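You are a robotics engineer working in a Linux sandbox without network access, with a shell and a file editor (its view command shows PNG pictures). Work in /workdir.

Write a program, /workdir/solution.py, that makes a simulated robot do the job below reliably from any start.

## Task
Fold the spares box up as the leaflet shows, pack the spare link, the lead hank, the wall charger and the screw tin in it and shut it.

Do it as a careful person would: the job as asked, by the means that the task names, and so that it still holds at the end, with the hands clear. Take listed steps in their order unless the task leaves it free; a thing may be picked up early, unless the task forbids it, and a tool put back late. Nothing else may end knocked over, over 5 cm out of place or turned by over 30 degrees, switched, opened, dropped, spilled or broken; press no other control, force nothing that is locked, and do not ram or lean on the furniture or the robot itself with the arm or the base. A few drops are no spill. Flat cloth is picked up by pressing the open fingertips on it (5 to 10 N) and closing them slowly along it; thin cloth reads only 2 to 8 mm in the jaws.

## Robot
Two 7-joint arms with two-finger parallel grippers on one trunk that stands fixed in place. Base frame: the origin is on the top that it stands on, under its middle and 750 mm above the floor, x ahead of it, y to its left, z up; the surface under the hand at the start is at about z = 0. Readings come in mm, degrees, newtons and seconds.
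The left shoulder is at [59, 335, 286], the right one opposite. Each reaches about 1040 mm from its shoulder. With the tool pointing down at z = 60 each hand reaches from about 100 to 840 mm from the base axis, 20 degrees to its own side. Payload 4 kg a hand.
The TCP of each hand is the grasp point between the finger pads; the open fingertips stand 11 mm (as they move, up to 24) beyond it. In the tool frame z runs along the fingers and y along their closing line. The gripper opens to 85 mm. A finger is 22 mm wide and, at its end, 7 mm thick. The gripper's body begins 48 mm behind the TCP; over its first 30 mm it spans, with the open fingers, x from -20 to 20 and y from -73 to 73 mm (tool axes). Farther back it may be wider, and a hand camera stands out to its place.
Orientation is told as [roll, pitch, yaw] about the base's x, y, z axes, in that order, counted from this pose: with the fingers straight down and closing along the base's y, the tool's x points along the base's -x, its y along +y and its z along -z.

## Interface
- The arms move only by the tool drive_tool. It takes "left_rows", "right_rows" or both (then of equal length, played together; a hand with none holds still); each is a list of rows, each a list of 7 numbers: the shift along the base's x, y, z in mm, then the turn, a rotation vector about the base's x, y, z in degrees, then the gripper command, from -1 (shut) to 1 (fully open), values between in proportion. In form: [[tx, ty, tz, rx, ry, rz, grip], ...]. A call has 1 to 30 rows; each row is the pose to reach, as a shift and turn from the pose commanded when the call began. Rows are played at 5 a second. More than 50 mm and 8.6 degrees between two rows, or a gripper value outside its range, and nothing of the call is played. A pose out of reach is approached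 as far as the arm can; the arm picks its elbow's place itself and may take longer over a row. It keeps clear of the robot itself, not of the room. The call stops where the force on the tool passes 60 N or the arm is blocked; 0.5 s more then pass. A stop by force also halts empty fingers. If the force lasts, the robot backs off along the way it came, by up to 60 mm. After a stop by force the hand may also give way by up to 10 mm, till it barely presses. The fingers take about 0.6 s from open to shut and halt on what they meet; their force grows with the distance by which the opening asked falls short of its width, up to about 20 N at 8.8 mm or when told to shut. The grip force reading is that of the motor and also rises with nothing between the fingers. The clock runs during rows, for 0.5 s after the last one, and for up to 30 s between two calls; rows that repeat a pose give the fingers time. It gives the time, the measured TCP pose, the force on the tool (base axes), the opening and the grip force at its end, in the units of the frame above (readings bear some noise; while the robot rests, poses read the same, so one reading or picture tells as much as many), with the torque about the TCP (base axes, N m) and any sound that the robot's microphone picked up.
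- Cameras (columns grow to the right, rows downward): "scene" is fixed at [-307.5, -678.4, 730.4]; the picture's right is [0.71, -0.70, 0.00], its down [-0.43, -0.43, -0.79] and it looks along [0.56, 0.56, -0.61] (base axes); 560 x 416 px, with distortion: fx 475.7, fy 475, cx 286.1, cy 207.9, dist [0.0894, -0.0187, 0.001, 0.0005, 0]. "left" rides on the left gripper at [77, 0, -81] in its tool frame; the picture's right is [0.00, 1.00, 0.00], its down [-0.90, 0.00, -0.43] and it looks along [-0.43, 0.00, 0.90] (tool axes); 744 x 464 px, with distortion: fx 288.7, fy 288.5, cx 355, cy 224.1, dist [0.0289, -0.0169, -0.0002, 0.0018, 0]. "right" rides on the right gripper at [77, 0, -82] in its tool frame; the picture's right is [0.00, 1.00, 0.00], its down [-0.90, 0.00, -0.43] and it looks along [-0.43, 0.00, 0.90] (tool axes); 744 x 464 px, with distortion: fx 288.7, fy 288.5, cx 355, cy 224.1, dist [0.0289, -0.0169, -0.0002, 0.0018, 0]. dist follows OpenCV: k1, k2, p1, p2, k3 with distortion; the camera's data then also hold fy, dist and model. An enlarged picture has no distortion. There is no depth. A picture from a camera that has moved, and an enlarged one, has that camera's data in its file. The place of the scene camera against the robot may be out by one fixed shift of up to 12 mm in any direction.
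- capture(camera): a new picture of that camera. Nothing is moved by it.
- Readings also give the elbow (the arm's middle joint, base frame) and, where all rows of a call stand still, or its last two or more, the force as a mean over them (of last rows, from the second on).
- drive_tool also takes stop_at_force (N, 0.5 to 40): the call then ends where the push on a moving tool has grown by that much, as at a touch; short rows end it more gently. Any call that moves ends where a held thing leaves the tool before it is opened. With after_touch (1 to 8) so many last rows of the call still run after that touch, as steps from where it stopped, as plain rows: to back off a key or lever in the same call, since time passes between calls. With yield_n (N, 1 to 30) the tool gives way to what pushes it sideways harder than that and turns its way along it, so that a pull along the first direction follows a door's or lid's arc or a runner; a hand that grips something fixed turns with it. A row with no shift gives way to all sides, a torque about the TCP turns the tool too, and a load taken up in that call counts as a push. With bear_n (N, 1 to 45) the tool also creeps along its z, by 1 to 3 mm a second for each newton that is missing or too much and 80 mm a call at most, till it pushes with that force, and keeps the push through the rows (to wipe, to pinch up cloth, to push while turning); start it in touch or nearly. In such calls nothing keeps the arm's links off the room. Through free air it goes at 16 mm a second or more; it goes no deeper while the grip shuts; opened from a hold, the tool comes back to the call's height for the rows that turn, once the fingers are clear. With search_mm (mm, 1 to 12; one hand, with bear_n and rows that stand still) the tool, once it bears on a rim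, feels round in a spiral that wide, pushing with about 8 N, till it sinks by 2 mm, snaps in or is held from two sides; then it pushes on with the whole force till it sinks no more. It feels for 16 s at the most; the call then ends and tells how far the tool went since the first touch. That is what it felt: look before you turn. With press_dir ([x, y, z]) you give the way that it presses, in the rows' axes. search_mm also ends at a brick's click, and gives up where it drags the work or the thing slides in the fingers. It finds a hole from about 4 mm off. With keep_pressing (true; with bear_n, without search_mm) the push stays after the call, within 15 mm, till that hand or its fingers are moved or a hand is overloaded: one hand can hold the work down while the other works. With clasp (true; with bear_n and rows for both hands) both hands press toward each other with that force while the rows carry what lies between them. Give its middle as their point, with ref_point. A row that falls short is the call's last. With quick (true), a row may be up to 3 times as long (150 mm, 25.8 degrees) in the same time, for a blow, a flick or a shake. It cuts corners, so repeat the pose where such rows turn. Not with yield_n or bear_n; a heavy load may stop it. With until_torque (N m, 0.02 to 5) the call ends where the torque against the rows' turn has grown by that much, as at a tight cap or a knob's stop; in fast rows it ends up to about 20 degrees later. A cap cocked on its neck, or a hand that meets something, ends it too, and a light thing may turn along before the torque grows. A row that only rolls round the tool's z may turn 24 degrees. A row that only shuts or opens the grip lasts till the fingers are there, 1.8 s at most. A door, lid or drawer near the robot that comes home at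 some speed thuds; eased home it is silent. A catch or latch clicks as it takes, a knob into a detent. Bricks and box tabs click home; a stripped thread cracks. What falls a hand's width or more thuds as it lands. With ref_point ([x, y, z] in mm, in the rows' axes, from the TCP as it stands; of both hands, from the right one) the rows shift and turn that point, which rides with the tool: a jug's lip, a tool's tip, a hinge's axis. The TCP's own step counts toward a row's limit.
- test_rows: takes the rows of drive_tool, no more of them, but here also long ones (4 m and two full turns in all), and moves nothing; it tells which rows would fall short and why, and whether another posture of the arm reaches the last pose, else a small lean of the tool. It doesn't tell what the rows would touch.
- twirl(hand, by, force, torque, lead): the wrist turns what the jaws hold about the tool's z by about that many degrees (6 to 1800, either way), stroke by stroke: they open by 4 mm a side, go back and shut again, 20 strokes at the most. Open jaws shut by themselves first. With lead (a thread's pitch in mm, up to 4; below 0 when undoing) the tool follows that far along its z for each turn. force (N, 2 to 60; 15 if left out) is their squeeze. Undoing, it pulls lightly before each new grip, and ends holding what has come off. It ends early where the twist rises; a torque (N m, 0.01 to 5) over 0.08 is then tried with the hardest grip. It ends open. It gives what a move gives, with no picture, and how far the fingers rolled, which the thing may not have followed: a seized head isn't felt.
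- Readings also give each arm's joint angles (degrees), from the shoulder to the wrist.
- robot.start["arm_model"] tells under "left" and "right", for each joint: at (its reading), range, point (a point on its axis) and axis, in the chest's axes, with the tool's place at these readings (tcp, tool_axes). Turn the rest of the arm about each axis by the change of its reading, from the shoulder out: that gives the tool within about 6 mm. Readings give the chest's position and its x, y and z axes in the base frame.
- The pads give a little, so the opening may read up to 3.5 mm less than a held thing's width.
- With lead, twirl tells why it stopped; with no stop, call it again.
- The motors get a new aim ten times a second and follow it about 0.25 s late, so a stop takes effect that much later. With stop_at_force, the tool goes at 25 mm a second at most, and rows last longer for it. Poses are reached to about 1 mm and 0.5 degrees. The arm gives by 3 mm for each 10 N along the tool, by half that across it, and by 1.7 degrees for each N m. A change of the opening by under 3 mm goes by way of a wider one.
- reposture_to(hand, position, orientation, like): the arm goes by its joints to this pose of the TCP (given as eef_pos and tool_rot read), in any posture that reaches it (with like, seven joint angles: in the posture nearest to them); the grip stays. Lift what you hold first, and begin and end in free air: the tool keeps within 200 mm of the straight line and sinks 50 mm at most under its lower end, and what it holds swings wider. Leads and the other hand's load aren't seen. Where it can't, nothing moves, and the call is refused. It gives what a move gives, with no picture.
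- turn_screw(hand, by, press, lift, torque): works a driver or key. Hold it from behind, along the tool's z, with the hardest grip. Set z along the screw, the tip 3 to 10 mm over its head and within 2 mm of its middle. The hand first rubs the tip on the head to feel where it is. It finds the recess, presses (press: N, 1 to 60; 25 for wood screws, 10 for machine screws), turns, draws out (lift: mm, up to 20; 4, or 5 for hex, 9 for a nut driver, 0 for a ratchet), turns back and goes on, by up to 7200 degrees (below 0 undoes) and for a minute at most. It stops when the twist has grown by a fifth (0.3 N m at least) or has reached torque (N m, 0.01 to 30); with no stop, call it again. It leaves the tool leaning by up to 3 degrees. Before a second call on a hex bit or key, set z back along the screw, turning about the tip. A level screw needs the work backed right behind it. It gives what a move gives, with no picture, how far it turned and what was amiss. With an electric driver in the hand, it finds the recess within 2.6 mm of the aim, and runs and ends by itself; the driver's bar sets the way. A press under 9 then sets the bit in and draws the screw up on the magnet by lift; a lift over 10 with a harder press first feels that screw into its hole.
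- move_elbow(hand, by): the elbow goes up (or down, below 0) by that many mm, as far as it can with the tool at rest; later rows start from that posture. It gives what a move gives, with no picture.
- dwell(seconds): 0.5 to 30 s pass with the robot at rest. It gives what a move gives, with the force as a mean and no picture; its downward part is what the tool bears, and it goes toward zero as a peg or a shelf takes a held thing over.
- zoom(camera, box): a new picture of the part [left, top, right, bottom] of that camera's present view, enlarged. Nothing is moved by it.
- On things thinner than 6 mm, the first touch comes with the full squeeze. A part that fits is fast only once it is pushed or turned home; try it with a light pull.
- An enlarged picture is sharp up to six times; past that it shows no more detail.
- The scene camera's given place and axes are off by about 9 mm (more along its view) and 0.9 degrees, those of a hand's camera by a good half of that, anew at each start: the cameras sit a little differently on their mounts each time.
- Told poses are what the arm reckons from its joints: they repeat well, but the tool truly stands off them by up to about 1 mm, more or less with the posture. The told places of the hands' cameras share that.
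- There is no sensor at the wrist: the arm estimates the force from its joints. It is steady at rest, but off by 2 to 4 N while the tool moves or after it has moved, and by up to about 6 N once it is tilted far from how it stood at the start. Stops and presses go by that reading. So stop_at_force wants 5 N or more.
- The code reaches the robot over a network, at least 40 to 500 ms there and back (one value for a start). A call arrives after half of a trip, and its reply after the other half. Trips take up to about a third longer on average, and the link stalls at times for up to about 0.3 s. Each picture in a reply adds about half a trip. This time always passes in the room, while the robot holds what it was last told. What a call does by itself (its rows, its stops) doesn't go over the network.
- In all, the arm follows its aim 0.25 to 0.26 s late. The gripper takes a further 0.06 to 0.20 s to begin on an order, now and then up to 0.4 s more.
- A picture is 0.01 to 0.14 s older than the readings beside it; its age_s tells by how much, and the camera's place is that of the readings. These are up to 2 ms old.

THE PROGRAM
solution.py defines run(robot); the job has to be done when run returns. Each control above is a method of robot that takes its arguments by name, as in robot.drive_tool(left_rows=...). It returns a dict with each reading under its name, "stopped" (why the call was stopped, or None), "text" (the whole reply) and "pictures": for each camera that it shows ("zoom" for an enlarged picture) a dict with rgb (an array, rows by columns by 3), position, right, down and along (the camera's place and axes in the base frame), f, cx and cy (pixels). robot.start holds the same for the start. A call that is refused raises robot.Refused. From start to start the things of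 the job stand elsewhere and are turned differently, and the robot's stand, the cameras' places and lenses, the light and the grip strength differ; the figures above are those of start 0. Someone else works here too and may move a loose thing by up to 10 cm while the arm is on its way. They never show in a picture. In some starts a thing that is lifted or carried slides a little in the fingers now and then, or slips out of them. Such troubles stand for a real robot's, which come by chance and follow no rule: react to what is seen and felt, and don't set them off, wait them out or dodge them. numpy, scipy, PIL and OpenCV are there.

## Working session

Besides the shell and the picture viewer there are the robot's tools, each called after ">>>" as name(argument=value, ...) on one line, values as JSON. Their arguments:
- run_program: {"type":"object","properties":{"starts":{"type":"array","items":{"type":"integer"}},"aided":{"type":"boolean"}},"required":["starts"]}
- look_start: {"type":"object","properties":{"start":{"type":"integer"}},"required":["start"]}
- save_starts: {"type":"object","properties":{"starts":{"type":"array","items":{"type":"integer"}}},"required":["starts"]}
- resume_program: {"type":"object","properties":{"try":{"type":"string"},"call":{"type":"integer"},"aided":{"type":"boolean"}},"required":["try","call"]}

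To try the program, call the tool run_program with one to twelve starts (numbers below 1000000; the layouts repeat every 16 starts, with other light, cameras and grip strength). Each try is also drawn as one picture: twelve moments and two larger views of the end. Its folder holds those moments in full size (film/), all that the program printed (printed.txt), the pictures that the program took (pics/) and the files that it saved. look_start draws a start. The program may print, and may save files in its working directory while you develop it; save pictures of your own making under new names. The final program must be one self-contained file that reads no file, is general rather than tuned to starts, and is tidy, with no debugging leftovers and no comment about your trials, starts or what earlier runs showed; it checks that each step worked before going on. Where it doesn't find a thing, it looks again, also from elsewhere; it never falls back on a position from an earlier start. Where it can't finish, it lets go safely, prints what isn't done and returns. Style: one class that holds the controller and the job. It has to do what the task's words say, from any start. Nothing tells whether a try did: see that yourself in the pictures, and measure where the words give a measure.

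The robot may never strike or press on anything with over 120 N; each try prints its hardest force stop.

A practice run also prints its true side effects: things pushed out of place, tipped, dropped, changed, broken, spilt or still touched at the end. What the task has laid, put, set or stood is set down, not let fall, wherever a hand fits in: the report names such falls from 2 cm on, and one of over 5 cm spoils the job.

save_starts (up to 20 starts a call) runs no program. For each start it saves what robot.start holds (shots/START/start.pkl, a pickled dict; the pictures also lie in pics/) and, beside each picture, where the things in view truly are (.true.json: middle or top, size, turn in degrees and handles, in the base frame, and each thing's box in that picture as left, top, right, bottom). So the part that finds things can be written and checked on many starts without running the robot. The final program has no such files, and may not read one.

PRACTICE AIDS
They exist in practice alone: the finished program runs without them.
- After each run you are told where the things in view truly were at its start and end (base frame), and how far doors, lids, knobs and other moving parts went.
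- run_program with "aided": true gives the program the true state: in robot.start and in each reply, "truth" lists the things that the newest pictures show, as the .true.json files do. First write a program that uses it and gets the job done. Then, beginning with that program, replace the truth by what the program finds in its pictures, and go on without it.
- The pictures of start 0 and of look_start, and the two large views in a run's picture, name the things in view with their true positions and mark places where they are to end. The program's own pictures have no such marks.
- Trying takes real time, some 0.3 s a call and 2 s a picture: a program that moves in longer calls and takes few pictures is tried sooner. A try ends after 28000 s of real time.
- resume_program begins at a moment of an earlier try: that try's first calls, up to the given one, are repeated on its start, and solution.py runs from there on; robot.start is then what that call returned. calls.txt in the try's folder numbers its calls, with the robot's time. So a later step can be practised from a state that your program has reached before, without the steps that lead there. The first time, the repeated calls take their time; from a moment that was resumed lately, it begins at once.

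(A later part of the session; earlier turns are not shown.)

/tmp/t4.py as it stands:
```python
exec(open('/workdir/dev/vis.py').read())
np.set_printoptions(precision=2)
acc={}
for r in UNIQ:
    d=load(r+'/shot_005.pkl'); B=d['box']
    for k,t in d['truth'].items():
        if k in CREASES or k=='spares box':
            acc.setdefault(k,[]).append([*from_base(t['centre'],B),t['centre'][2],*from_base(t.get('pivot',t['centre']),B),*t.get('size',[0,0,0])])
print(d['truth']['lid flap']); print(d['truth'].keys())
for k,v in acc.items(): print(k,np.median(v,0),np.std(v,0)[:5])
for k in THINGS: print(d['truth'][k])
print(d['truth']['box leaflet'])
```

```bash
cd /workdir; cat src/a_head.py src/b_model.py; cat src/d_ops.py
```

```text
"""Fold the spares box from its flat blank, pack it and shut it.

Lengths are in mm, angles in degrees. The box frame has its origin under the middle of the
floor, u toward the lid and v to the left of that; a box pose is (x, y, direction of u).
A hand pose is (x, y, z, yaw, lean_x, lean_y, opening), where the lean tells how far the wrist
tilts toward x and y.
"""
import contextlib
import itertools
from collections import namedtuple

import cv2
import numpy as np
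from scipy.spatial.transform import Rotation

HANDS = SIDES = ('left', 'right')
SIGN = {'left': 1, 'right': -1}
OTHER = {'left': 'right', 'right': 'left'}
TOOL_DOWN = np.diag([-1.0, 1.0, -1.0])
SHOULDER = np.array([60.0, 330.0, 286.0])   # the left one; the right arm mirrors the left in all
UPPER_ARM, FOREARM = 421.0, 314.5
WRIST_BACK = 309.5          # from the TCP to the middle of the wrist
JOINT_LIMITS = np.array([175, 126, 175, 180, 175, 117, 175])
REACH = (244, 715)          # how near to its shoulder and how far from it the wrist can be
YAW_RANGE = (12, 343)       # of the left hand, counted from the way that its arm points
STIFFNESS = 3.0             # N for each mm that the hand is kept from going down
FINGER = 22                 # its width
TRAVEL_Z = 140
HOME = (210, 190, 330, 0, 12, 0, 0)     # where the left hand waits and looks at the box; the right one mirrors it
PARKS = (HOME, (300, 300, 350, 30, 0, 0, 0), (300, 400, 400, 55, 0, 0, 0))   # farther out of the other's way
LOOKOUTS = (HOME, (190, 170, 330, 0, 26, 0, 0), (230, 130, 310, 180, 0, 0, 0))

# The blank: where its creases lie and how wide its panels are.
CARD = 3.0
END = 66.6                  # floor middle to the front and back creases
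SIDE = 96.45                # floor middle to the side creases
EAR = 63.2                  # floor middle to the ear creases
WALL = 38.0
LID = 123.0
WING, WING_WIDTH = 92.0, 28.0
FLAP_WIDTH = 29.6
FRONT_WIDTH = 79.7          # front wall, wall top and inner wall together
RIM = 41.0                  # height of the finished walls

# The things to pack, in their order: size, and pose in the box.
THINGS = {
    'spare link': ((109, 19, 16), (35, -25, 90)),
    'lead hank': ((92, 33, 22), (1.5, 53, 0)),
    'wall charger': ((44, 34, 22), (-13, -52, 90)),
    'screw tin': ((35, 35, 18), (-13, 2, 90)),
}
# How they look from above. The outline: where its parts lie along the thing, their size and corner radius,
# where spots of another colour lie, and the heights at which it shows toward the camera and away from it.
# The colour: the mix of red, green and blue in which the ground outshines the thing, the slope of a faint
# edge, and the ranges of its blue over red and of its green over the table's. Last, the least score.
Look = namedtuple('Look', 'parts size radius spots heights against faint blue light least')
LOOKS = {
    'spare link': Look((0,), (109, 18), 9, (-45, 45), (1, 16), (2.5, 0, -1.5), 0.04, (0.85, 1, 1.5, 1.8), (0.3, 0.55, 1.2, 1.5), 0.45),
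    'lead hank': Look((-21, 21), (38, 27), 13, (0,), (6, 15), (1, 0, 0), 0.04, (0.5, 0.7, 1.3, 1.6), (0, 0.1, 0.55, 0.85), 0.4),
    'wall charger': Look((0,), (44, 34), 4, (), (2, 21), (1, 0, -0.7), 0.03, (1.3, 1.7, 8, 9), (0.2, 0.4, 1.6, 2), 0.62),
    'screw tin': Look((0,), (35, 35), 17.5, (), (18, 18), (0, 0, -1), 0.02, (0.8, 0.95, 1.25, 1.45), (0.8, 1.1, 8, 9), 0.72),
}
FAINT = 0.7                 # the share of that score which will do for a thing that is partly hidden
TABLE = ((150, 0), (380, 620))      # the part of the table's plane that is mapped: middle and half size
WORK_AREA = ((180, 0), (330, 430))  # and the part in which things are sought
BLANK_AREA = ((190, 0), (150, 260))     # the part between the arms, which shows little but table and card
TABLE_COLOUR = np.array([1.146, 1.0, 0.803])
CARD_CONTRAST = 1.44        # how many times the card's blue over red exceeds the table's
CARRY_Z = 48                # the underside of a carried thing just clears the walls

# A piece of two-handed work, in the box frame: ways to do it (each a cost and a list of strokes),
# poses in which the other hand may hold the box down, and the crease angles that it should leave.
# Some works add: balls that the moving card sweeps through (None if the holder may touch the card),
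# poses in which the holder then presses the tabs home, more strokes for each hand that both make
# together, or how many of the last strokes are made after the holder has let go.
Work = namedtuple('Work', 'ways holds outcome swept presses together alone', defaults=((), None, {}, 0))


class Trouble(Exception):
    """A step could not be done as meant."""


class Slipped(Trouble):
    """What the hand carried has left it."""


def sin(a):
    return np.sin(np.radians(a))


def cos(a):
    return np.cos(np.radians(a))


def wrap(a, period=360):
    return (a + period / 2) % period - period / 2


def turn(vector):
    """Matrix of a rotation vector, or matrices of many."""
    return Rotation.from_rotvec(np.radians(vector)).as_matrix()


def spin(points, a):
    """Plane points turned about the origin."""
    return np.asarray(points, float) @ np.array([[cos(a), sin(a)], [-sin(a), cos(a)]])


def to_base(points, frame):
    """Points (plane or spatial) of a frame (x, y, angle) in the base frame."""
    points = np.array(points, float)
    points[..., :2] = spin(points[..., :2], frame[2]) + frame[:2]
    return points


def from_base(points, frame):
    return spin(np.asarray(points, float)[..., :2] - frame[:2], -frame[2])


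def tool_axes(poses):
    poses = np.asarray(poses, float)
    zero = np.zeros(poses.shape[:-1])
    lean = turn(np.stack([-poses[..., 5], poses[..., 4], zero], -1))
    return lean @ turn(np.stack([zero, zero, poses[..., 3]], -1)) @ TOOL_DOWN


def yaw_and_lean(axes):
    up = -axes[:, 2]
    lean = np.degrees(np.arccos(np.clip(up[2], -1, 1))) * up[:2] / max(np.linalg.norm(up[:2]), 1e-9)
    level = turn([lean[1], -lean[0], 0]) @ axes @ TOOL_DOWN
    return np.array([np.degrees(np.arctan2(level[1, 0], level[0, 0])), *lean])


def tip_length(opening):
    """How far the fingertips stand beyond the TCP."""
    return np.sqrt(57.5 ** 2 - (opening / 2 - 5.6) ** 2) - 33.1


def tip_pose(tip, yaw, lean=(0, 0), opening=0, pad=(0, 0)):
    """The pose with the middle of the fingertips at tip, or the pad that lies toward pad."""
    pose = np.array([0, 0, 0, yaw, *lean, opening], float)
    axes = tool_axes(pose)
    offset = np.sign(axes[:2, 1] @ pad) * opening / 2
    pose[:3] = np.asarray(tip) - axes @ [0, offset, tip_length(opening)]
    return pose


def holds_at(spots, yaws=range(0, 360, 45), leans=(0, -8, 8, -16, 16)):
    """Poses with the shut fingertips on any of the spots."""
    return np.array([tip_pose(spot, yaw, lean) for spot in spots for yaw in yaws
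                     for lean in itertools.product(leans, (0, -8, 8, -16, 16))])


def placed(hand, poses, frame):
    """Poses of a frame in the base frame, their yaw wound into the hand's range."""
    poses = to_base(poses, frame)
    poses[..., 4:6] = spin(poses[..., 4:6], frame[2])
    middle = SIGN[hand] * (np.mean(YAW_RANGE) - 55)
    poses[..., 3] = middle + wrap(poses[..., 3] + frame[2] - middle)
    return poses


def changed(pose, **values):
    pose = np.array(pose, float)
    for name, value in values.items():
        pose[('x', 'y', 'z', 'yaw', 'lean_x', 'lean_y', 'opening').index(name)] = value
    return pose


def in_steps(start, poses, step=35.0):
    """Rows along the poses, none too long or too sharply turned."""
    rows = []
    for pose in np.asarray(poses, float):
        change = pose - start
        count = int(max(np.linalg.norm(change[:3]) / step, np.linalg.norm(change[3:6]) / 7.5) - 1e-6) + 1
        rows += [np.append(start[:6] + change[:6] * k / count, pose[6]) for k in range(1, count + 1)]
        start = pose
    return np.array(rows)


def hand_balls(poses, axes=None):
    """Balls (x, y, z, radius) that enclose the hand, its camera and the wrist at each pose."""
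    poses = np.atleast_2d(np.asarray(poses, float))
    axes = tool_axes(poses) if axes is None else axes
    opening = poses[:, 6]
    share, tip = opening / 85, tip_length(opening)
    balls = [(0, 0, -105, 40), (0, 0, -145, 46), (0, 0, -190, 47), (0, 0, -235, 47), (0, 0, -280, 48),
             (0, 0, -320, 52), (-40, 0, -85, 22), (-40, 0, -108, 22), (80, 0, -93, 24), (52, 0, -108, 12)]
    for side in (1, -1):
        balls += [(0, side * (opening / 2 + 4), tip - 11, 11), (0, side * (opening / 2 + 4), tip - 30, 12),
                  (0, side * 15, -65, 25), (55, side * 25, -160, 28),
                  (0, side * (20 + 42 * share), -22 - 18 * share, 15),
                  (0, side * (36 + 26 * share), -42 - 19 * share, 15),
                  (0, side * (52 + 10 * share), -62 - 20 * share, 15)]
    balls = np.stack([np.stack(np.broadcast_arrays(*ball, opening)[:4], -1) for ball in balls], 1)
    balls[..., :3] = poses[:, None, :3] + np.einsum('nij,nkj->nki', axes, balls[..., :3])
    return balls


def gaps(balls, others):
    """For each set of balls, its least distance from any of the others."""
    others = others.reshape(-1, 4)
    flat = balls.reshape(-1, 4)
    square = (flat[:, :3] ** 2).sum(1)[:, None] + (others[:, :3] ** 2).sum(1) - 2 * flat[:, :3] @ others[:, :3].T
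    apart = (np.sqrt(np.maximum(square, 0)) - others[:, 3]).min(1) - flat[:, 3]
    return apart.reshape(balls.shape[:-1]).min(-1)


def wrists(poses):
    return poses[..., :3] - WRIST_BACK * tool_axes(poses)[..., 2]


def arm_line(hand, poses):
    """From the shoulder to the wrist, for the right arm mirrored."""
    return wrists(poses) * [1, SIGN[hand], 1] - SHOULDER


def posture(hand, pose):
    """Joint angles for a pose that keep the elbow up, a little outward, and no joint near its end."""
    line = arm_line(hand, pose)
    span = np.linalg.norm(line)
    bend = np.degrees(np.arccos(np.clip((span ** 2 - UPPER_ARM ** 2 - FOREARM ** 2) / (2 * UPPER_ARM * FOREARM), -1, 1)))
    slope = np.degrees(np.arccos(line[2] / span) - np.arctan2(FOREARM * sin(bend), UPPER_ARM + FOREARM * cos(bend)))
    heading = np.degrees(np.arctan2(line[1], line[0]))
    tool = tool_axes(pose * [1, 1, 1, SIGN[hand], 1, SIGN[hand], 1]) @ turn([0, 0, 180])
    options = []
    for swivel in np.array([4, 10, 16, 22, 30, 40]) * np.clip(slope / 25 - 0.3, 0, 1):
        upper = turn(-swivel * line / span) @ turn([0, 0, heading]) @ turn([0, slope, 0])
        shoulder = Rotation.from_matrix(upper).as_euler('ZYZ', degrees=True) * [-1, 1, 1] if swivel else (-heading, slope, 0)
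        wrist = Rotation.from_matrix((upper @ turn([0, bend, 0])).T @ tool).as_euler('ZYZ', degrees=True)
        for wrist in (wrist, wrap(wrist * [1, -1, 1] + [180, 0, 180])):
            joints = np.array([*shoulder, bend, *wrist])
            margin = min((JOINT_LIMITS - np.abs(joints)).min(), 30)
            options.append((margin - 0.5 * abs(swivel - 16) - 0.15 * abs(joints[4]), joints))
    return max(options, key=lambda option: option[0])[1]


def swing_balls(hand, start, goal, joints):
    """Balls that enclose hand and forearm while the joints go from one pose's angles to another's."""
    joints = np.linspace(*joints, 24)
    mirror = np.array([1, SIGN[hand], 1])
    upper = Rotation.from_euler('ZYZ', joints[:, :3] * [-1, 1, 1], degrees=True)
    fore = upper * Rotation.from_euler('Y', joints[:, 3:4], degrees=True)
    axes = (fore * Rotation.from_euler('ZYZ', joints[:, 4:] + [0, 0, 180], degrees=True)).as_matrix() * np.outer(mirror, mirror)
    elbow = (SHOULDER + upper.apply([0, 0, UPPER_ARM])) * mirror
    wrist = elbow + fore.apply([0, 0, FOREARM]) * mirror
    poses = np.linspace(start, goal, len(joints))
    tcp = wrist + WRIST_BACK * axes[:, :, 2]
    error = np.linspace(start[:3] - tcp[0], goal[:3] - tcp[-1], len(joints))     # the links are a little offset
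    poses[:, :3] = tcp + error
    forearm = np.linspace(elbow, wrist + error, 7, axis=1)
    return np.concatenate([hand_balls(poses, axes), np.insert(forearm, 3, 46, axis=2)], axis=1)


def from_pole(hand, pose):
    """How far the upper arm and the forearm stay from the stand's pole."""
    heading, slope = posture(hand, pose)[:2]
    shoulder = SHOULDER * [1, SIGN[hand], 1]
    elbow = shoulder + UPPER_ARM * np.array([sin(slope) * cos(heading), -SIGN[hand] * sin(slope) * sin(heading), cos(slope)])
    return from_stand(np.vstack([np.linspace(shoulder, elbow, 12)[6:], np.linspace(elbow, wrists(pose), 12)])).min() - 46


def from_stand(points):
    """How far points lie from the robot's stand: its foot, bracket and leaning pole, and the arms' bases."""
    x, y, z = np.moveaxis(points[..., :3], -1, 0)
    return np.min([np.hypot(np.maximum(np.hypot(x, y) - 40, 0), np.maximum(z - 90, 0)),
                   np.linalg.norm(np.maximum([np.abs(x + 10) - 78, np.abs(y) - 18, np.abs(z - 96) - 6], 0), axis=0),
                   np.hypot(x + np.maximum(z - 105, 0) / 6, y) - 20,
                   np.hypot(np.hypot(x - SHOULDER[0], np.abs(y) - SHOULDER[1]), np.maximum(z - 300, 0)) - 52], axis=0)


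def outside(points, frame, size):
    """How far plane points lie outside a rectangle about a frame's origin (below 0 inside)."""
    over = np.abs(from_base(points, frame)) - np.asarray(size[:2]) / 2
    return np.linalg.norm(np.maximum(over, 0), axis=-1) + np.minimum(over.max(-1), 0)


def along_outline(corners, step):
    """Points along a closed outline."""
    corners = np.asarray(corners, float)
    return np.vstack([np.linspace(a, b, int(np.linalg.norm(b - a) / step) + 1, endpoint=False)
                      for a, b in zip(corners, np.roll(corners, -1, 0))])


def mirrored(half):
    return [*half, *[(u, -v) for u, v in half[::-1]]]


def thing_balls(name, pose, bottom=0):
    length, width, height = THINGS[name][0]
    along = np.linspace(-1, 1, 2 + length // 25) * (length - width) / 2
    return np.array([(*to_base([u, 0], pose), bottom + height / 2, width / 2 + 2) for u in along])


# Each crease: the crease that carries it, a point on it and the way from it to its panel, and
# that panel's outline; all as on the flat blank. The floor is carried by nothing.
FLOOR = mirrored([(-END, 97), (END, 97)])
CREASES = {
    'front wall': (None, (-END, 0), (-1, 0), mirrored([(-105.5, 97.3), (-END, 97.3)])),
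    'wall top': ('front wall', (-104.5, 0), (-1, 0), mirrored([(-111.1, 93.8), (-104.5, 93.8)])),
    'inner wall': ('wall top', (-111.1, 0), (-1, 0), mirrored([(-147.2, 91.3), (-111.1, 93.8)])),
    'back wall': (None, (END, 0), (1, 0), mirrored([(END, 97.3), (105.5, 97.3)])),
    'lid': ('back wall', (104.5, 0), (1, 0), mirrored([(104.5, 92.7), (227.8, 92.7)])),
    'lid flap': ('lid', (227.5, 0), (1, 0), mirrored([(227.5, 87), (257, 75.8)])),
}
for _name, _side in (('left', 1), ('right', -1)):
    for _part, _parent, _point, _out, _outline in (
            ('side', None, (0, SIDE), (0, 1), [(-EAR, SIDE), (-EAR, 134.7), (EAR, 134.7), (EAR, SIDE)]),
            ('front ear', _name + ' side', (-EAR, 0), (-1, 0), [(-EAR, 99), (-112.6, 99), (-112.6, 122.5), (-93, 132.8), (-EAR, 132.8)]),
< truncated lines 310-384 >
...  @staticmethod
    def across(crease, out, camera):
        """A maker of poses whose outer pad (or inner one) is x outside a crease and z above the table."""
        out = np.array(out, float)
        yaw = np.degrees(np.arctan2(out[1], out[0])) + 90 * camera

        def at(x, z, opening=60, lean=4.8, pad=1):
            return tip_pose([*(crease + x * out), z], yaw, lean * out, opening, pad * out)
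        return at

    @staticmethod
    def prise(at, width, bite, attempt):
        """Strokes that press a pad on a panel's edge and take it up by friction, half way."""
        low = -2 - attempt
        return [[at(width + 6, z) for z in (9, 3, low, low)] + [at(width + x, low + min(x, 0) / 15) for x in np.linspace(3, -bite, 7)],
                [at((width - bite) * cos(a), (width - 3) * sin(a) + np.interp(a, (0, 20), (low, -0.8)) - bite / 15)
                 for a in (4, 10, 17, 24, 31, 38, 45)]]

    def panel_work(self, creases, out, width, r, most, bite, attempt, spots, outcome):
        """Prise a panel up, get under it and bend it far over, so that it springs back to upright."""
        ways = []
        for (rank, crease), camera in itertools.product(enumerate(creases), (1, -1)):
            at = self.across(crease, out, camera)

            def over(a):
                push = np.interp(a, (most - 25, most), (0, 7))
                return at(r * cos(a) + 1.5 * sin(a), 1.5 + r * sin(a) - 1.5 * cos(a) - push, 46)

            ways.append((rank, [
                *self.prise(at, width, bite + 2 * attempt, attempt),
                [at(0.8 * width, 0.45 * width), at(width + 4, 8), at(width + 5, 3, 46), at(width + 5, 2, 46)],
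                [at(width * cos(a) - 2, max(2, width * sin(a) - 11), 46) for a in range(20, 81, 10)] + [at(1.5, r - 2, 46)],
                [*map(over, np.linspace(100, most - 28, 4)), *[over(most - a) for a in (20, 13, 6, 0, 0, 0)]],
                [*map(over, np.linspace(most - 15, 90, 5)), at(12, r, 46), at(14, r + 22, 46)]]))
        return Work(ways, holds_at(spots), outcome)

    def side_work(self, name, attempt=0):
        side = SIGN[name]
        return self.panel_work([(u, side * SIDE) for u in (45, 20, -20, -45)], (0, side), WALL, 33, 168, 14, attempt,
                               [(u, -side * 50, CARD) for u in (-20, 0, 20)],
                               {f'{name} side': 82, f'{name} front ear': -37, f'{name} back ear': -37})

    def wing_work(self, name, attempt):
        side = SIGN[name]
        return self.panel_work([(u, side * WING) for u in (176, 160)], (0, side), WING_WIDTH, 21, 102, 15, attempt,
                               [(u, -side * 50, CARD) for u in (165, 185)], {f'{name} lid wing': 46})

    def flap_work(self, attempt):
        return self.panel_work([(END + WALL + LID, v) for v in (30, -30, 50, -50)], (1, 0), FLAP_WIDTH, 22.5, 175, 24, attempt,
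                               [(160, v, CARD) for v in (-50, -25, 0, 25, 50)], {'lid flap': 90})

    def ear_work(self, side, end):
        """Sweep an ear round, right up to the side, so that it springs back to square.

        The pad starts low and rises as it goes: else the side tips in and the ear digs into the card."""
        most = 160 if end > 0 else 152
        start = self.angles[ear_name(side, end)] - 16
        keys = np.array([(-62, 25, 41, 8), (-30, 28, 22, 8), (0, 40, 1, 9), (30, 39, -15, 14), (60, 28, -27, 20), (90, 13, -32, 24)])
        ways = []
        for tilt, yaw in itertools.product(((0, 3), (0, -3), (0, -8), (9, -6), (-9, -6), (14, -9), (-14, -9)), (0, 180)):
            def at(along, out, z, opening):
                return tip_pose([end * (EAR + along), side * (99 + out), z], yaw, (tilt[0], side * tilt[1]), opening, (0, side))

            def pad(a):
                return at(*[np.interp(a, keys[:, 0], keys[:, k]) for k in (1, 2, 3)], 36)

            def shut(a):
                return at(35 * cos(a), 1 - 35 * sin(a), 24, 0)

            ways.append((0.4 * abs(tilt[0]) - 0.5 * tilt[1], [
                [*map(pad, np.linspace(start, 90, 11)), *map(shut, (68, 68, *np.linspace(80, most, 6)))],
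                [*map(shut, range(most, 34, -20))]]))
        return Work(ways, holds_at([(u, -side * v, CARD) for u in (0, 25, -25) for v in (45, 62)]), {ear_name(side, end): 86})

    def front_work(self, strokes, places, outcome):
        ways = [(0, strokes(self.across((-END, side * v), (-1, 0), camera)))
                for v, side, camera in itertools.product(places, (1, -1), (1, -1))]
        return Work(ways, holds_at([(u, v, CARD) for u in (0, 18) for v in (0, -25, 25, -55, 55)]), outcome)

    def curl_work(self, attempt):
        """Fold the inner wall flat onto the front wall, so that it springs back to a right angle.

        Pushing along the inner wall as it rises makes its own crease give way, not the wall top's."""
        def strokes(at):
            return [self.prise(at, FRONT_WIDTH, 16, attempt)[0],
                    [at(x, z, 60, lean) for x, z, lean in ((63.5, 1, 4.5), (63, 3.5, 3), (62.5, 6.5, 0))],
                    [at(x, z, 60, lean) for x, z, lean in ((61.5, 9, -3), (60, 12, -6))],
                    [at(x, z, 60, lean) for x, z, lean in ((58, 15, -9), (55.5, 18, -12))],
                    [at(x, z, 60, lean) for x, z, lean in ((53, 21, -14), (50, 23.5, -14))],
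                    [at(x, z, 60, lean) for x, z, lean in ((46, 26, -14), (42, 27, -14))],
                    [at(x, z, 60, lean) for x, z, lean in ((58, 24, -7), (74, 16, 0), (82, 10, 0))],
                    [at(*p, 60, 0) for p in ((72, 10), (66, 13), (61, 18), (56, 24), (51, 27))],
                    [at(*p, 60, 0) for p in ((46, 28), (40, 27), (34, 25))],
                    [at(*p, 60, 0) for p in ((29, 22), (25, 18), (22, 13))],
                    [at(*p, 60, 0) for p in ((20, 9), (19, 6))],
                    [at(*p, 60, 0) for p in ((21, 15), (28, 30), (42, 34), (56, 34))]]
        return self.front_work(strokes, (32, 22, 10), {'front wall': 0, 'wall top': 3, 'inner wall': 80})

    def roll_work(self, attempt):
        """Raise the front wall, roll the inner wall over the ears and pinch the two together."""
        width = WALL + 6 * cos(self.angles['wall top'])

        def strokes(at):
            return [[at(width + 10, 20, 68), at(width + 10, 5, 68), *self.prise(at, width, 11, attempt)[0][3:]],
                    self.prise(at, width, 11, attempt)[1],
                    [at(x, z, 60, lean) for x, z, lean in ((20, 28, 7), (15, 31, 9), (11, 34, 12), (8, 37, 15), (5, 39, 18),
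                                                           (3, 41, 20), (1, 42, 22), (-1, 42.5, 23))],
                    [at(-1, 42.5, opening, 23) for opening in (55, 50, 45, 40, 36, 32, 29, 29, 29)],
                    [at(*p) for p in ((0, 40, 29, 21), (1, 37, 29, 18), (2, 34, 29, 14), (2, 32, 29, 9))],
                    [at(*p) for p in ((2, 30, 29, 4), (2, 27, 29, 0), (2, 24, 29, 0), (2, 21, 29, 0))],
                    [at(*p, 0) for p in ((2, 18, 26), (2, 15, 23), (2, 13, 19), (2, 12, 16))],
                    [at(2, 12, 12, 0), at(1, 12, 8, 0)],
                    [at(-4.5, 12, 0, 0)] * 3]
        presses = [tip_pose([-END, side * v, RIM], yaw, (0, side * lean))
                   for side, v, yaw, lean in itertools.product((1, -1), (50, 70, 80), range(0, 360, 90), (0, 7, 14, -7))]
        return self.front_work(strokes, (45, 34, 56), TRAY)._replace(presses=np.array(presses))

    def press_tabs(self, hand, press):
        """While one hand pinches the front wall, the other presses on its top till the tabs click."""
        for _ in range(3):
            if self.state[hand + '_gripper_width'] > 13:
                self.go(hand, [self.aim[hand]] * 6)
        if not 4 < self.state[hand + '_gripper_width'] < 22:
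            raise Trouble('the inner wall has not rolled over')
        presser = OTHER[hand]
        u, v = from_base(self.measured(hand), self.box)
        press = placed(presser, changed(press, x=u + 2), self.box)
        self.travel(presser, changed(press, z=press[2] + 12))
        self.heard = ''
        self.go(presser, [changed(press, z=press[2] + dz) for dz in (4, 0, -4, -8)])
        pinch = self.aim[hand]
        for force in (42, 48, 51, 51, 51):
            if self.heard.count('click') < 2:
                self.bear(presser, force)
                self.go(hand, [changed(pinch, opening=self.state[hand + '_gripper_width'] + 3)] * 2)
                self.go(hand, [pinch, pinch, changed(pinch, z=pinch[2] - 4)])
        if self.heard.count('click') < 2:
            raise Trouble('the tabs have not clicked')
        top = placed(hand, tip_pose([u, v, RIM], pinch[3] - self.box[2]), self.box)
        self.go(hand, [changed(pinch, opening=24)] * 2 + [changed(top, z=top[2] + 10, opening=w) for w in (24, 0, 0)])
        self.go(hand, [changed(top, z=top[2] + dz) for dz in (3, -2, -6, -9, -9, 0, 10)])

    @staticmethod
    def on_lid(slope, wall, along=LID, inward=-CARD / 2):
        """A point of the lid, as its distance beyond the back crease and its height."""
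        return spin((WALL, 0), wall) + spin((along, inward), slope) + (0, CARD / 2)

    def lift_work(self, attempt):
        """Pinch the flap and swing the lid up, so that the back wall's crease is the first to give way."""
        start, bent = self.angles['back wall'], self.angles['lid']
        ways = []
        for v, camera in itertools.product((30, -30, 55, -55), (1, -1)):
            at = self.across((END, v), (1, 0), camera)

            def held(wall, opening=0, above=0):
                return at(*self.on_lid(wall + bent, wall, LID + 1, 11 + above), opening, max(-wall - bent, -36), 0)

            ways.append((0, [[held(start, 30, 30), held(start, 30), held(start, 14), *[held(start)] * 3],
                             [held(wall) for wall in np.linspace(start, 68 + 8 * attempt, 16)],
                             [held(wall) for wall in range(62, 25, -6)],
                             [held(26, 20), held(26, 36), held(26, 36, 30)]]))
        return Work(ways, holds_at([(-END + 2, v, RIM) for v in (80, -80, 55, -55)]), {'back wall': 22, 'lid': 2})

    def raise_work(self, _):
        """Push the lifted lid upright from behind; it springs back half way."""
        start, bent = self.angles['back wall'], self.angles['lid']
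        ways = []
        for v in (0, 30, -30):
            def at(wall, behind=0):
                x, z = self.on_lid(wall + bent, wall)
                return tip_pose([END + x + FINGER / 2 + behind, v, max(z - 36, 6)], 0)

            ways.append((abs(v) / 4, [[at(start, 14), *map(at, np.linspace(start, 90, 16))], [*map(at, range(82, 41, -8)), at(42, 6)]]))
        return Work(ways, holds_at([(-END + 2, v, RIM) for v in (80, -80, 55, -55)]), {'back wall': 37, 'lid': 2})

    def tuck_work(self):
        """Push the lid up and over, then bring it down with both hands, each with a finger outside a wing.

        The wings spring outward against the sides, and that is what holds the lid down."""
        bent = self.angles['lid']
        start = self.angles['back wall'] + bent

        def at(side, slope, squeeze=0, behind=0, above=0):
            wall = min(slope - bent, 90)
            x, z = self.on_lid(slope, wall, 87) if slope > 90 else self.on_lid(slope, wall) - (0, np.interp(slope, (30, 90), (50, 36)))
            along, inward = np.array([[cos(slope), 0, sin(slope)], [-sin(slope), 0, cos(slope)]])
            reach = np.interp(slope, (70, 120, 152, 168), (0, 1, 1, 0))
            jaw = reach * (16 * along + (13.5 + 3 * squeeze) * inward) + [0, side * (60 - 19 * squeeze), 0]   # from pad to pad
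            opening = 63.5 - 16.5 * squeeze
            tilt = np.interp(slope, (70, 120, 130, 148), (0, 22, 22, 13))
            across = side * jaw / np.linalg.norm(jaw)
            wide = np.cross(across, [-sin(tilt), 0, -cos(tilt)])
            axes = np.column_stack([wide, across, np.cross(wide, across)])
            axes /= np.linalg.norm(axes, axis=0)
            ahead, back = np.array([[edge, -side * opening / 2, tip_length(opening)] for edge in (11, -11)]) @ axes.T
            tcp = [END + x + behind, side * 47, max(z, 4) + above] - ahead - inward * max((back - ahead) @ inward, 0)
            return np.array([*tcp, *yaw_and_lean(axes), opening])

        ways = [(0, [[at(side, start, behind=12), *[at(side, slope) for slope in np.linspace(start, 130, 22)]]]) for side in (1, -1)]
        together = {hand: [[at(side, 130, behind=6, above=6), at(side, 130)],
                           [at(side, 130, squeeze) for squeeze in (0.2, 0.4, 0.6, 0.8, 1, 1, 1)],
                           [at(side, slope, 1) for slope in range(132, 153, 2)],
                           [at(side, 152, squeeze) for squeeze in (0.8, 0.6, 0.4, 0.2, 0, 0)],
                           [at(side, slope) for slope in (155, 158, 161, 164, 164)],
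                           [at(side, 164, above=above) for above in (2, 4, 7, 10, 14, 18, 24, 40)]] for hand, side in SIGN.items()}
        swept = [(END + x, v, z, 0) for slope in range(90, 135, 7) for width in (0, 26) for v in np.linspace(-85, 85, 18)
                 for x, z in [self.on_lid(slope, 90, *spin((width, 0), max(self.angles['lid flap'], 85)) + (LID, 0))]]
        holds = [tip_pose([-END - 1.5, v, RIM], 0, (-6, 0)) for v in (60, -60, 76, -76)]
        return Work(ways, np.array(holds), {**SHUT, 'lid': 72}, [swept], together=together)

    def join_in(self, holder, strokes):
        """The hand that held the box down goes to the lid, and both make their strokes together."""
        first = placed(holder, strokes[holder][0], self.box)
        self.let_go(holder)
        self.go(holder, [changed(self.aim[holder], z=self.height), changed(first[0], z=self.height), *first])
        for k in range(1, len(strokes[holder])):
            if self.drive({hand: placed(hand, strokes[hand][k], self.box) for hand in HANDS}, stop_at_force=25):
                raise Trouble('the wings have met the sides')

    def close_work(self):
        """Press the lid home. The flap slides down the fingers that hold the front wall, and so gets behind it."""
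        start = self.angles['back wall'] + self.angles['lid']
        ways = []
        for v, yaw in itertools.product((50, -50, 30, -30), (0, 180)):
            def at(slope, above=0, wall=90):
                x, z = self.on_lid(slope, wall, 74)
                return tip_pose([END + x - FINGER / 2, v, z + above], yaw)

            ways.append((0.05 * (50 - abs(v)), [
                [at(min(start, 170), 14), *map(at, np.linspace(min(start, 170), 173, 9))],
                [*map(at, (175, 177, 179)), *[at(180, -push, 93) for push in (1, 2.5, 2.5, 2.5)]],
                [at(180, above, 93) for above in (-1, 1, 3, 6, 20)]]))
        holds = [tip_pose([-END, v, RIM], 0) for v in (60, -60, 72, -72)]
        return Work(ways, np.array(holds), SHUT, None, alone=2)
```

```bash
cd /workdir; ls runs/100_start205/pics | head -80; cat runs/100_start205/printed.txt; cat mk2.sh; cat src/t4.py; cat src/z_dev.py
```

```text
000_left.json
000_left.png
000_right.json
000_right.png
000_scene.json
000_scene.png
009_left.json
009_left.png
010_right.json
010_right.png
014_left.json
014_left.png
015_right.json
015_right.png
019_left.json
019_left.png
022_left.json
022_left.png
025_left.json
025_left.png
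030_right.json
030_right.png
034_right.json
034_right.png
037_right.json
037_right.png
040_left.json
040_left.png
041_right.json
041_right.png
042_zoom.json
042_zoom.png
043_zoom.json
043_zoom.png
044_left.json
044_left.png
046_right.json
046_right.png
047_zoom.json
047_zoom.png
048_zoom.json
048_zoom.png
052_right.json
052_right.png
071_left.json
071_left.png
072_right.json
072_right.png
073_zoom.json
073_zoom.png
074_zoom.json
074_zoom.png
080_right.json
080_right.png
093_left.json
093_left.png
094_right.json
094_right.png
095_zoom.json
095_zoom.png
096_zoom.json
096_zoom.png
100_left.json
100_left.png
111_left.json
111_left.png
112_right.json
112_right.png
114_zoom.json
114_zoom.png
115_zoom.json
115_zoom.png
118_left.json
118_left.png
126_left.json
126_left.png
127_right.json
127_right.png
128_zoom.json
128_zoom.png
While trying to fold the inner wall: stopped in row 2 (right hand): the force on the tool passed its limit at 60 N (the readings are from after the stop); the commanded pose is now the measured one.
The box is folded, packed and shut.
#!/bin/bash
cd /workdir/src; cat [a-y]_*.py z_dev.py "$@" > ../solution.py; python3 -m pyflakes ../solution.py 2>/dev/null | head
def run(robot):
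    c=Dev(robot); c.do()
    c.state=c.robot.dwell(seconds=20); c.note(c.robot.capture(camera='scene'))
    print('END calls',c.calls,c.state['time'],'cpu %.0f'%time.process_time(),{k:c.truth.get(k,{}).get('now') for k in ('lid','back wall','lid flap','left lid wing','right lid wing')})


import builtins, time
def print(*a):
    with open('log.txt','a') as f: builtins.print(*a,file=f)
np.set_printoptions(suppress=True,precision=1,linewidth=200)
SHORT={'left side':'SL','right side':'SR','left front ear':'eLF','right front ear':'eRF','left back ear':'eLB','right back ear':'eRB','front wall':'h1','wall top':'h2','inner wall':'h3','back wall':'BW','lid':'lid','lid flap':'flap','left lid wing':'WL','right lid wing':'WR'}
class Dev(BoxJob):
    verbose=True; spy=False
    def __init__(s,robot):
        s.calls=0; super().__init__(Counter(robot,s)); s.truth={}; s.last={}; s.note(s.state); s.infold=False
    def resume(s,yaws,openings=(0,0)):
        for h,y,w in zip(HANDS,yaws,openings): s.aim[h][3]=y; s.aim[h]=s.measured(h); s.aim[h][6]=w
    def note(s,r):
        s.now=set()
        for t in r.get('truth') or []: n=t['name'].replace('spares box ',''); s.truth[n]=t; s.now.add(n)
        if 'lid' in s.now and 'back wall' not in s.now and s.box is not None and 'pivot' in s.truth['lid']:
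            p=s.truth['lid']['pivot']; B=s.true_box(); b=np.degrees(np.arctan2(p[2]-1.5,from_base(p,s.box if B is None else B)[0]-END))
            if p[2]>3: s.truth['back wall']=dict(s.truth.get('back wall',{}),now=round(b,1)); s.now.add('BWx')
    def true_box(s):
        L={'spares box':(0,0),'back wall':(66.6,0),'front wall':(-66.6,0),'left side':(0,96.45),'right side':(0,-96.45)}
        for n,q,par in (('lid',(104.5,0),['back wall']),('lid flap',(227.5,0),['back wall','lid'])):
            if all(k in s.truth and abs(s.truth[k]['now'])<2 for k in par): L[n]=q
        ks=[k for k in L if k in s.now]
        if len(ks)<2: return None
        A=np.array([L[k] for k in ks],float); P=np.array([s.truth[k].get('pivot',s.truth[k]['centre'])[:2] for k in ks])
        a=np.degrees(np.angle((((P-P.mean(0))@[1,1j])*np.conj((A-A.mean(0))@[1,1j])).sum()))
        return np.array([*(P.mean(0)-spin(A.mean(0),a)),a])
    def go(s,hand,poses,step=35.,**o):
        n=len(s.heard)
        try: return super().go(hand,poses,step,**o)
        finally:
            r=s.state; s.note(r); now=s.now
            if s.spy and r[hand+'_eef_pos'][2]<200 and abs(r[hand+'_eef_pos'][2]-140)>2: s.note(s.robot.capture(camera='scene')); s.now|=now
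            a={SHORT[k]:s.truth[k]['now'] for k in s.truth if k in SHORT}
            ch=' '.join('%s=%.0f'%(k,v) for k,v in sorted(a.items()) if abs(v-s.last.get(k,0))>1.9 and not s.last.__setitem__(k,v))
            b=s.true_box()
            if b is not None and not np.allclose(s.last.get('box',0),b,atol=1.5): s.last['box']=b; ch+=' box'+str(b)
            m=s.measured(hand); B=s.box if s.box is not None else np.zeros(3)
            g=lambda v:'('+','.join('%.0f'%x for x in v)+')'
            F=np.array(r[hand+'_wrist_force']); e=m[:3]-s.aim[hand][:3]
            if s.verbose and (m[2]<240 or ch or r['stopped']): print('%4.0f %s p%s e%s F%s w%.0f g%.0f'%(r['time'],hand[0],g([*from_base(m,B),m[2]]),g([*spin(e[:2],-B[2]),e[2]]),g([*spin(F[:2],-B[2]),F[2]]),r[hand+'_gripper_width'],r[hand+'_grip_force']),(r['stopped'] or '')[:70],s.heard[n:],'>>',ch)
    def drive(s,paths,**o):
        if len(paths)==1: return super().drive(paths,**o)
        try: return super().drive(paths,**o)
        finally:
            r=s.state; s.note(r)
            if s.spy: s.snap((20,0,50),70); s.note(s.robot.capture(camera='scene'))
            a={SHORT[k]:s.truth[k]['now'] for k in s.truth if k in SHORT}
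            ch=' '.join('%s=%.0f'%(k,v) for k,v in sorted(a.items()) if abs(v-s.last.get(k,0))>.9 and not s.last.__setitem__(k,v))
            g=lambda v:'('+','.join('%.0f'%x for x in v)+')'; B=s.box
            print('%4.0f'%r['time'],*['%s p%s F%s'%(h[0],g([*from_base(s.measured(h),B),s.measured(h)[2]]),g(r[h+'_wrist_force'])) for h in HANDS],(r['stopped'] or '')[:70],[l for l in r['text'].splitlines() if l.startswith('heard')],'>>',ch,s.true_box())
    def swing(s,hand,pose):
        t=s.state['time']; a=s.aim[hand]
        try: ok=super().swing(hand,pose)
        except Trouble: print(s.state['text']); raise
        s.note(s.state)
        print('%4.0f %s swing'%(s.state['time'],hand[0]),ok,a[:4],'->',pose[:6],'dt %.1f'%(s.state['time']-t),'e',(s.measured(hand)-pose)[:6],'dq',(s.state[hand+'_joint angles']-posture(hand,pose)).round())
        return ok
    def back_off(s):
        print(s.state['text']); super().back_off()
    def set_up(s,work,wanted):
        t=time.process_time(); c=super().set_up(work,wanted)
        print('  cast',c[0],'start',c[1][0][0],'hold',c[2],'press',c[3],'box',s.box,'cpu %.1f'%(time.process_time()-t)); return c
    def move_box(s,goal,*a):
        print('  move box',s.box,'->',goal,*a); return super().move_box(goal,*a)
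    def snap(s,p=(0,0,20),r=160):
        cam=s.robot.capture(camera='scene')['pictures']['scene']; d=to_base(p,s.box)-cam['position']
        u,v=[cam['f']*(d@cam[k])/(d@cam['along'])+cam[c] for k,c in (('right','cx'),('down','cy'))]
        s.robot.zoom(camera='scene',box=[int(max(u-r*.7,0)),int(max(v-r*.6,0)),int(u+r*.7),int(v+r*.4)])
    def until(s,what,*a):
        print('==',what,'call',s.calls); s.spy=False; return super().until(what,*a)
    def plan_carry(s,name,goals):
        t=time.process_time(); p=super().plan_carry(name,goals)
        print('  carry',name,s.things[name],p and (p[0],p[1][0],p[1][-1]),'cpu %.1f'%(time.process_time()-t)); return p
    def logsee(s,views,fit=None):
        b=s.true_box(); a={SHORT[k]:(s.angles[k],s.truth[k]['now']) for k in CREASES if k in s.truth}
        print('  seen',s.box,'err',None if b is None else wrap(s.box-b),'q %.2f'%card_score(views,s.box,s.angles).mean(),' '.join('%s=%.0f/%.0f'%(k,*v) for k,v in a.items() if max(map(abs,v))>2))
    def view(s,hand):
        r=s.robot.capture(camera=hand); s.note(r); return s.to_view(hand,r['pictures'][hand])
    def see_box(s,views):
        super().see_box(views); s.logsee(views)
    def see_things(s,views):
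        super().see_things(views)
        e={n:np.array([*(p[:2]-s.truth[n]['centre'][:2]),wrap(p[2]-s.truth[n]['yaw'],180)*(n!='screw tin')]) for n,p in s.things.items() if n in s.truth and n not in s.packed}
        bad={n:v for n,v in e.items() if np.abs(v).max()>3.5}; miss=[n for n in THINGS if n not in s.things]
        if bad or miss: print('  THINGS',bad,'missing',miss)
    def survey(s):
        super().survey(); b=s.true_box()
        print('survey',s.box,'err',None if b is None else wrap(s.box-b),'edge',s.edge_x,s.wall_x,'leaflet',s.leaflet,s.truth.get('box leaflet',{}).get('centre'),s.mounts,s.home_errors,'call',s.calls)
class Counter:
    def __init__(s,robot,owner): s.r=robot; s.o=owner; s.start=robot.start; s.Refused=robot.Refused
    def __getattr__(s,n):
        f=getattr(s.r,n)
        def g(*a,**k):
            s.o.calls+=1
            try: return f(*a,**k)
            except s.Refused as e: print('REFUSED',n,e); raise
        return g
```

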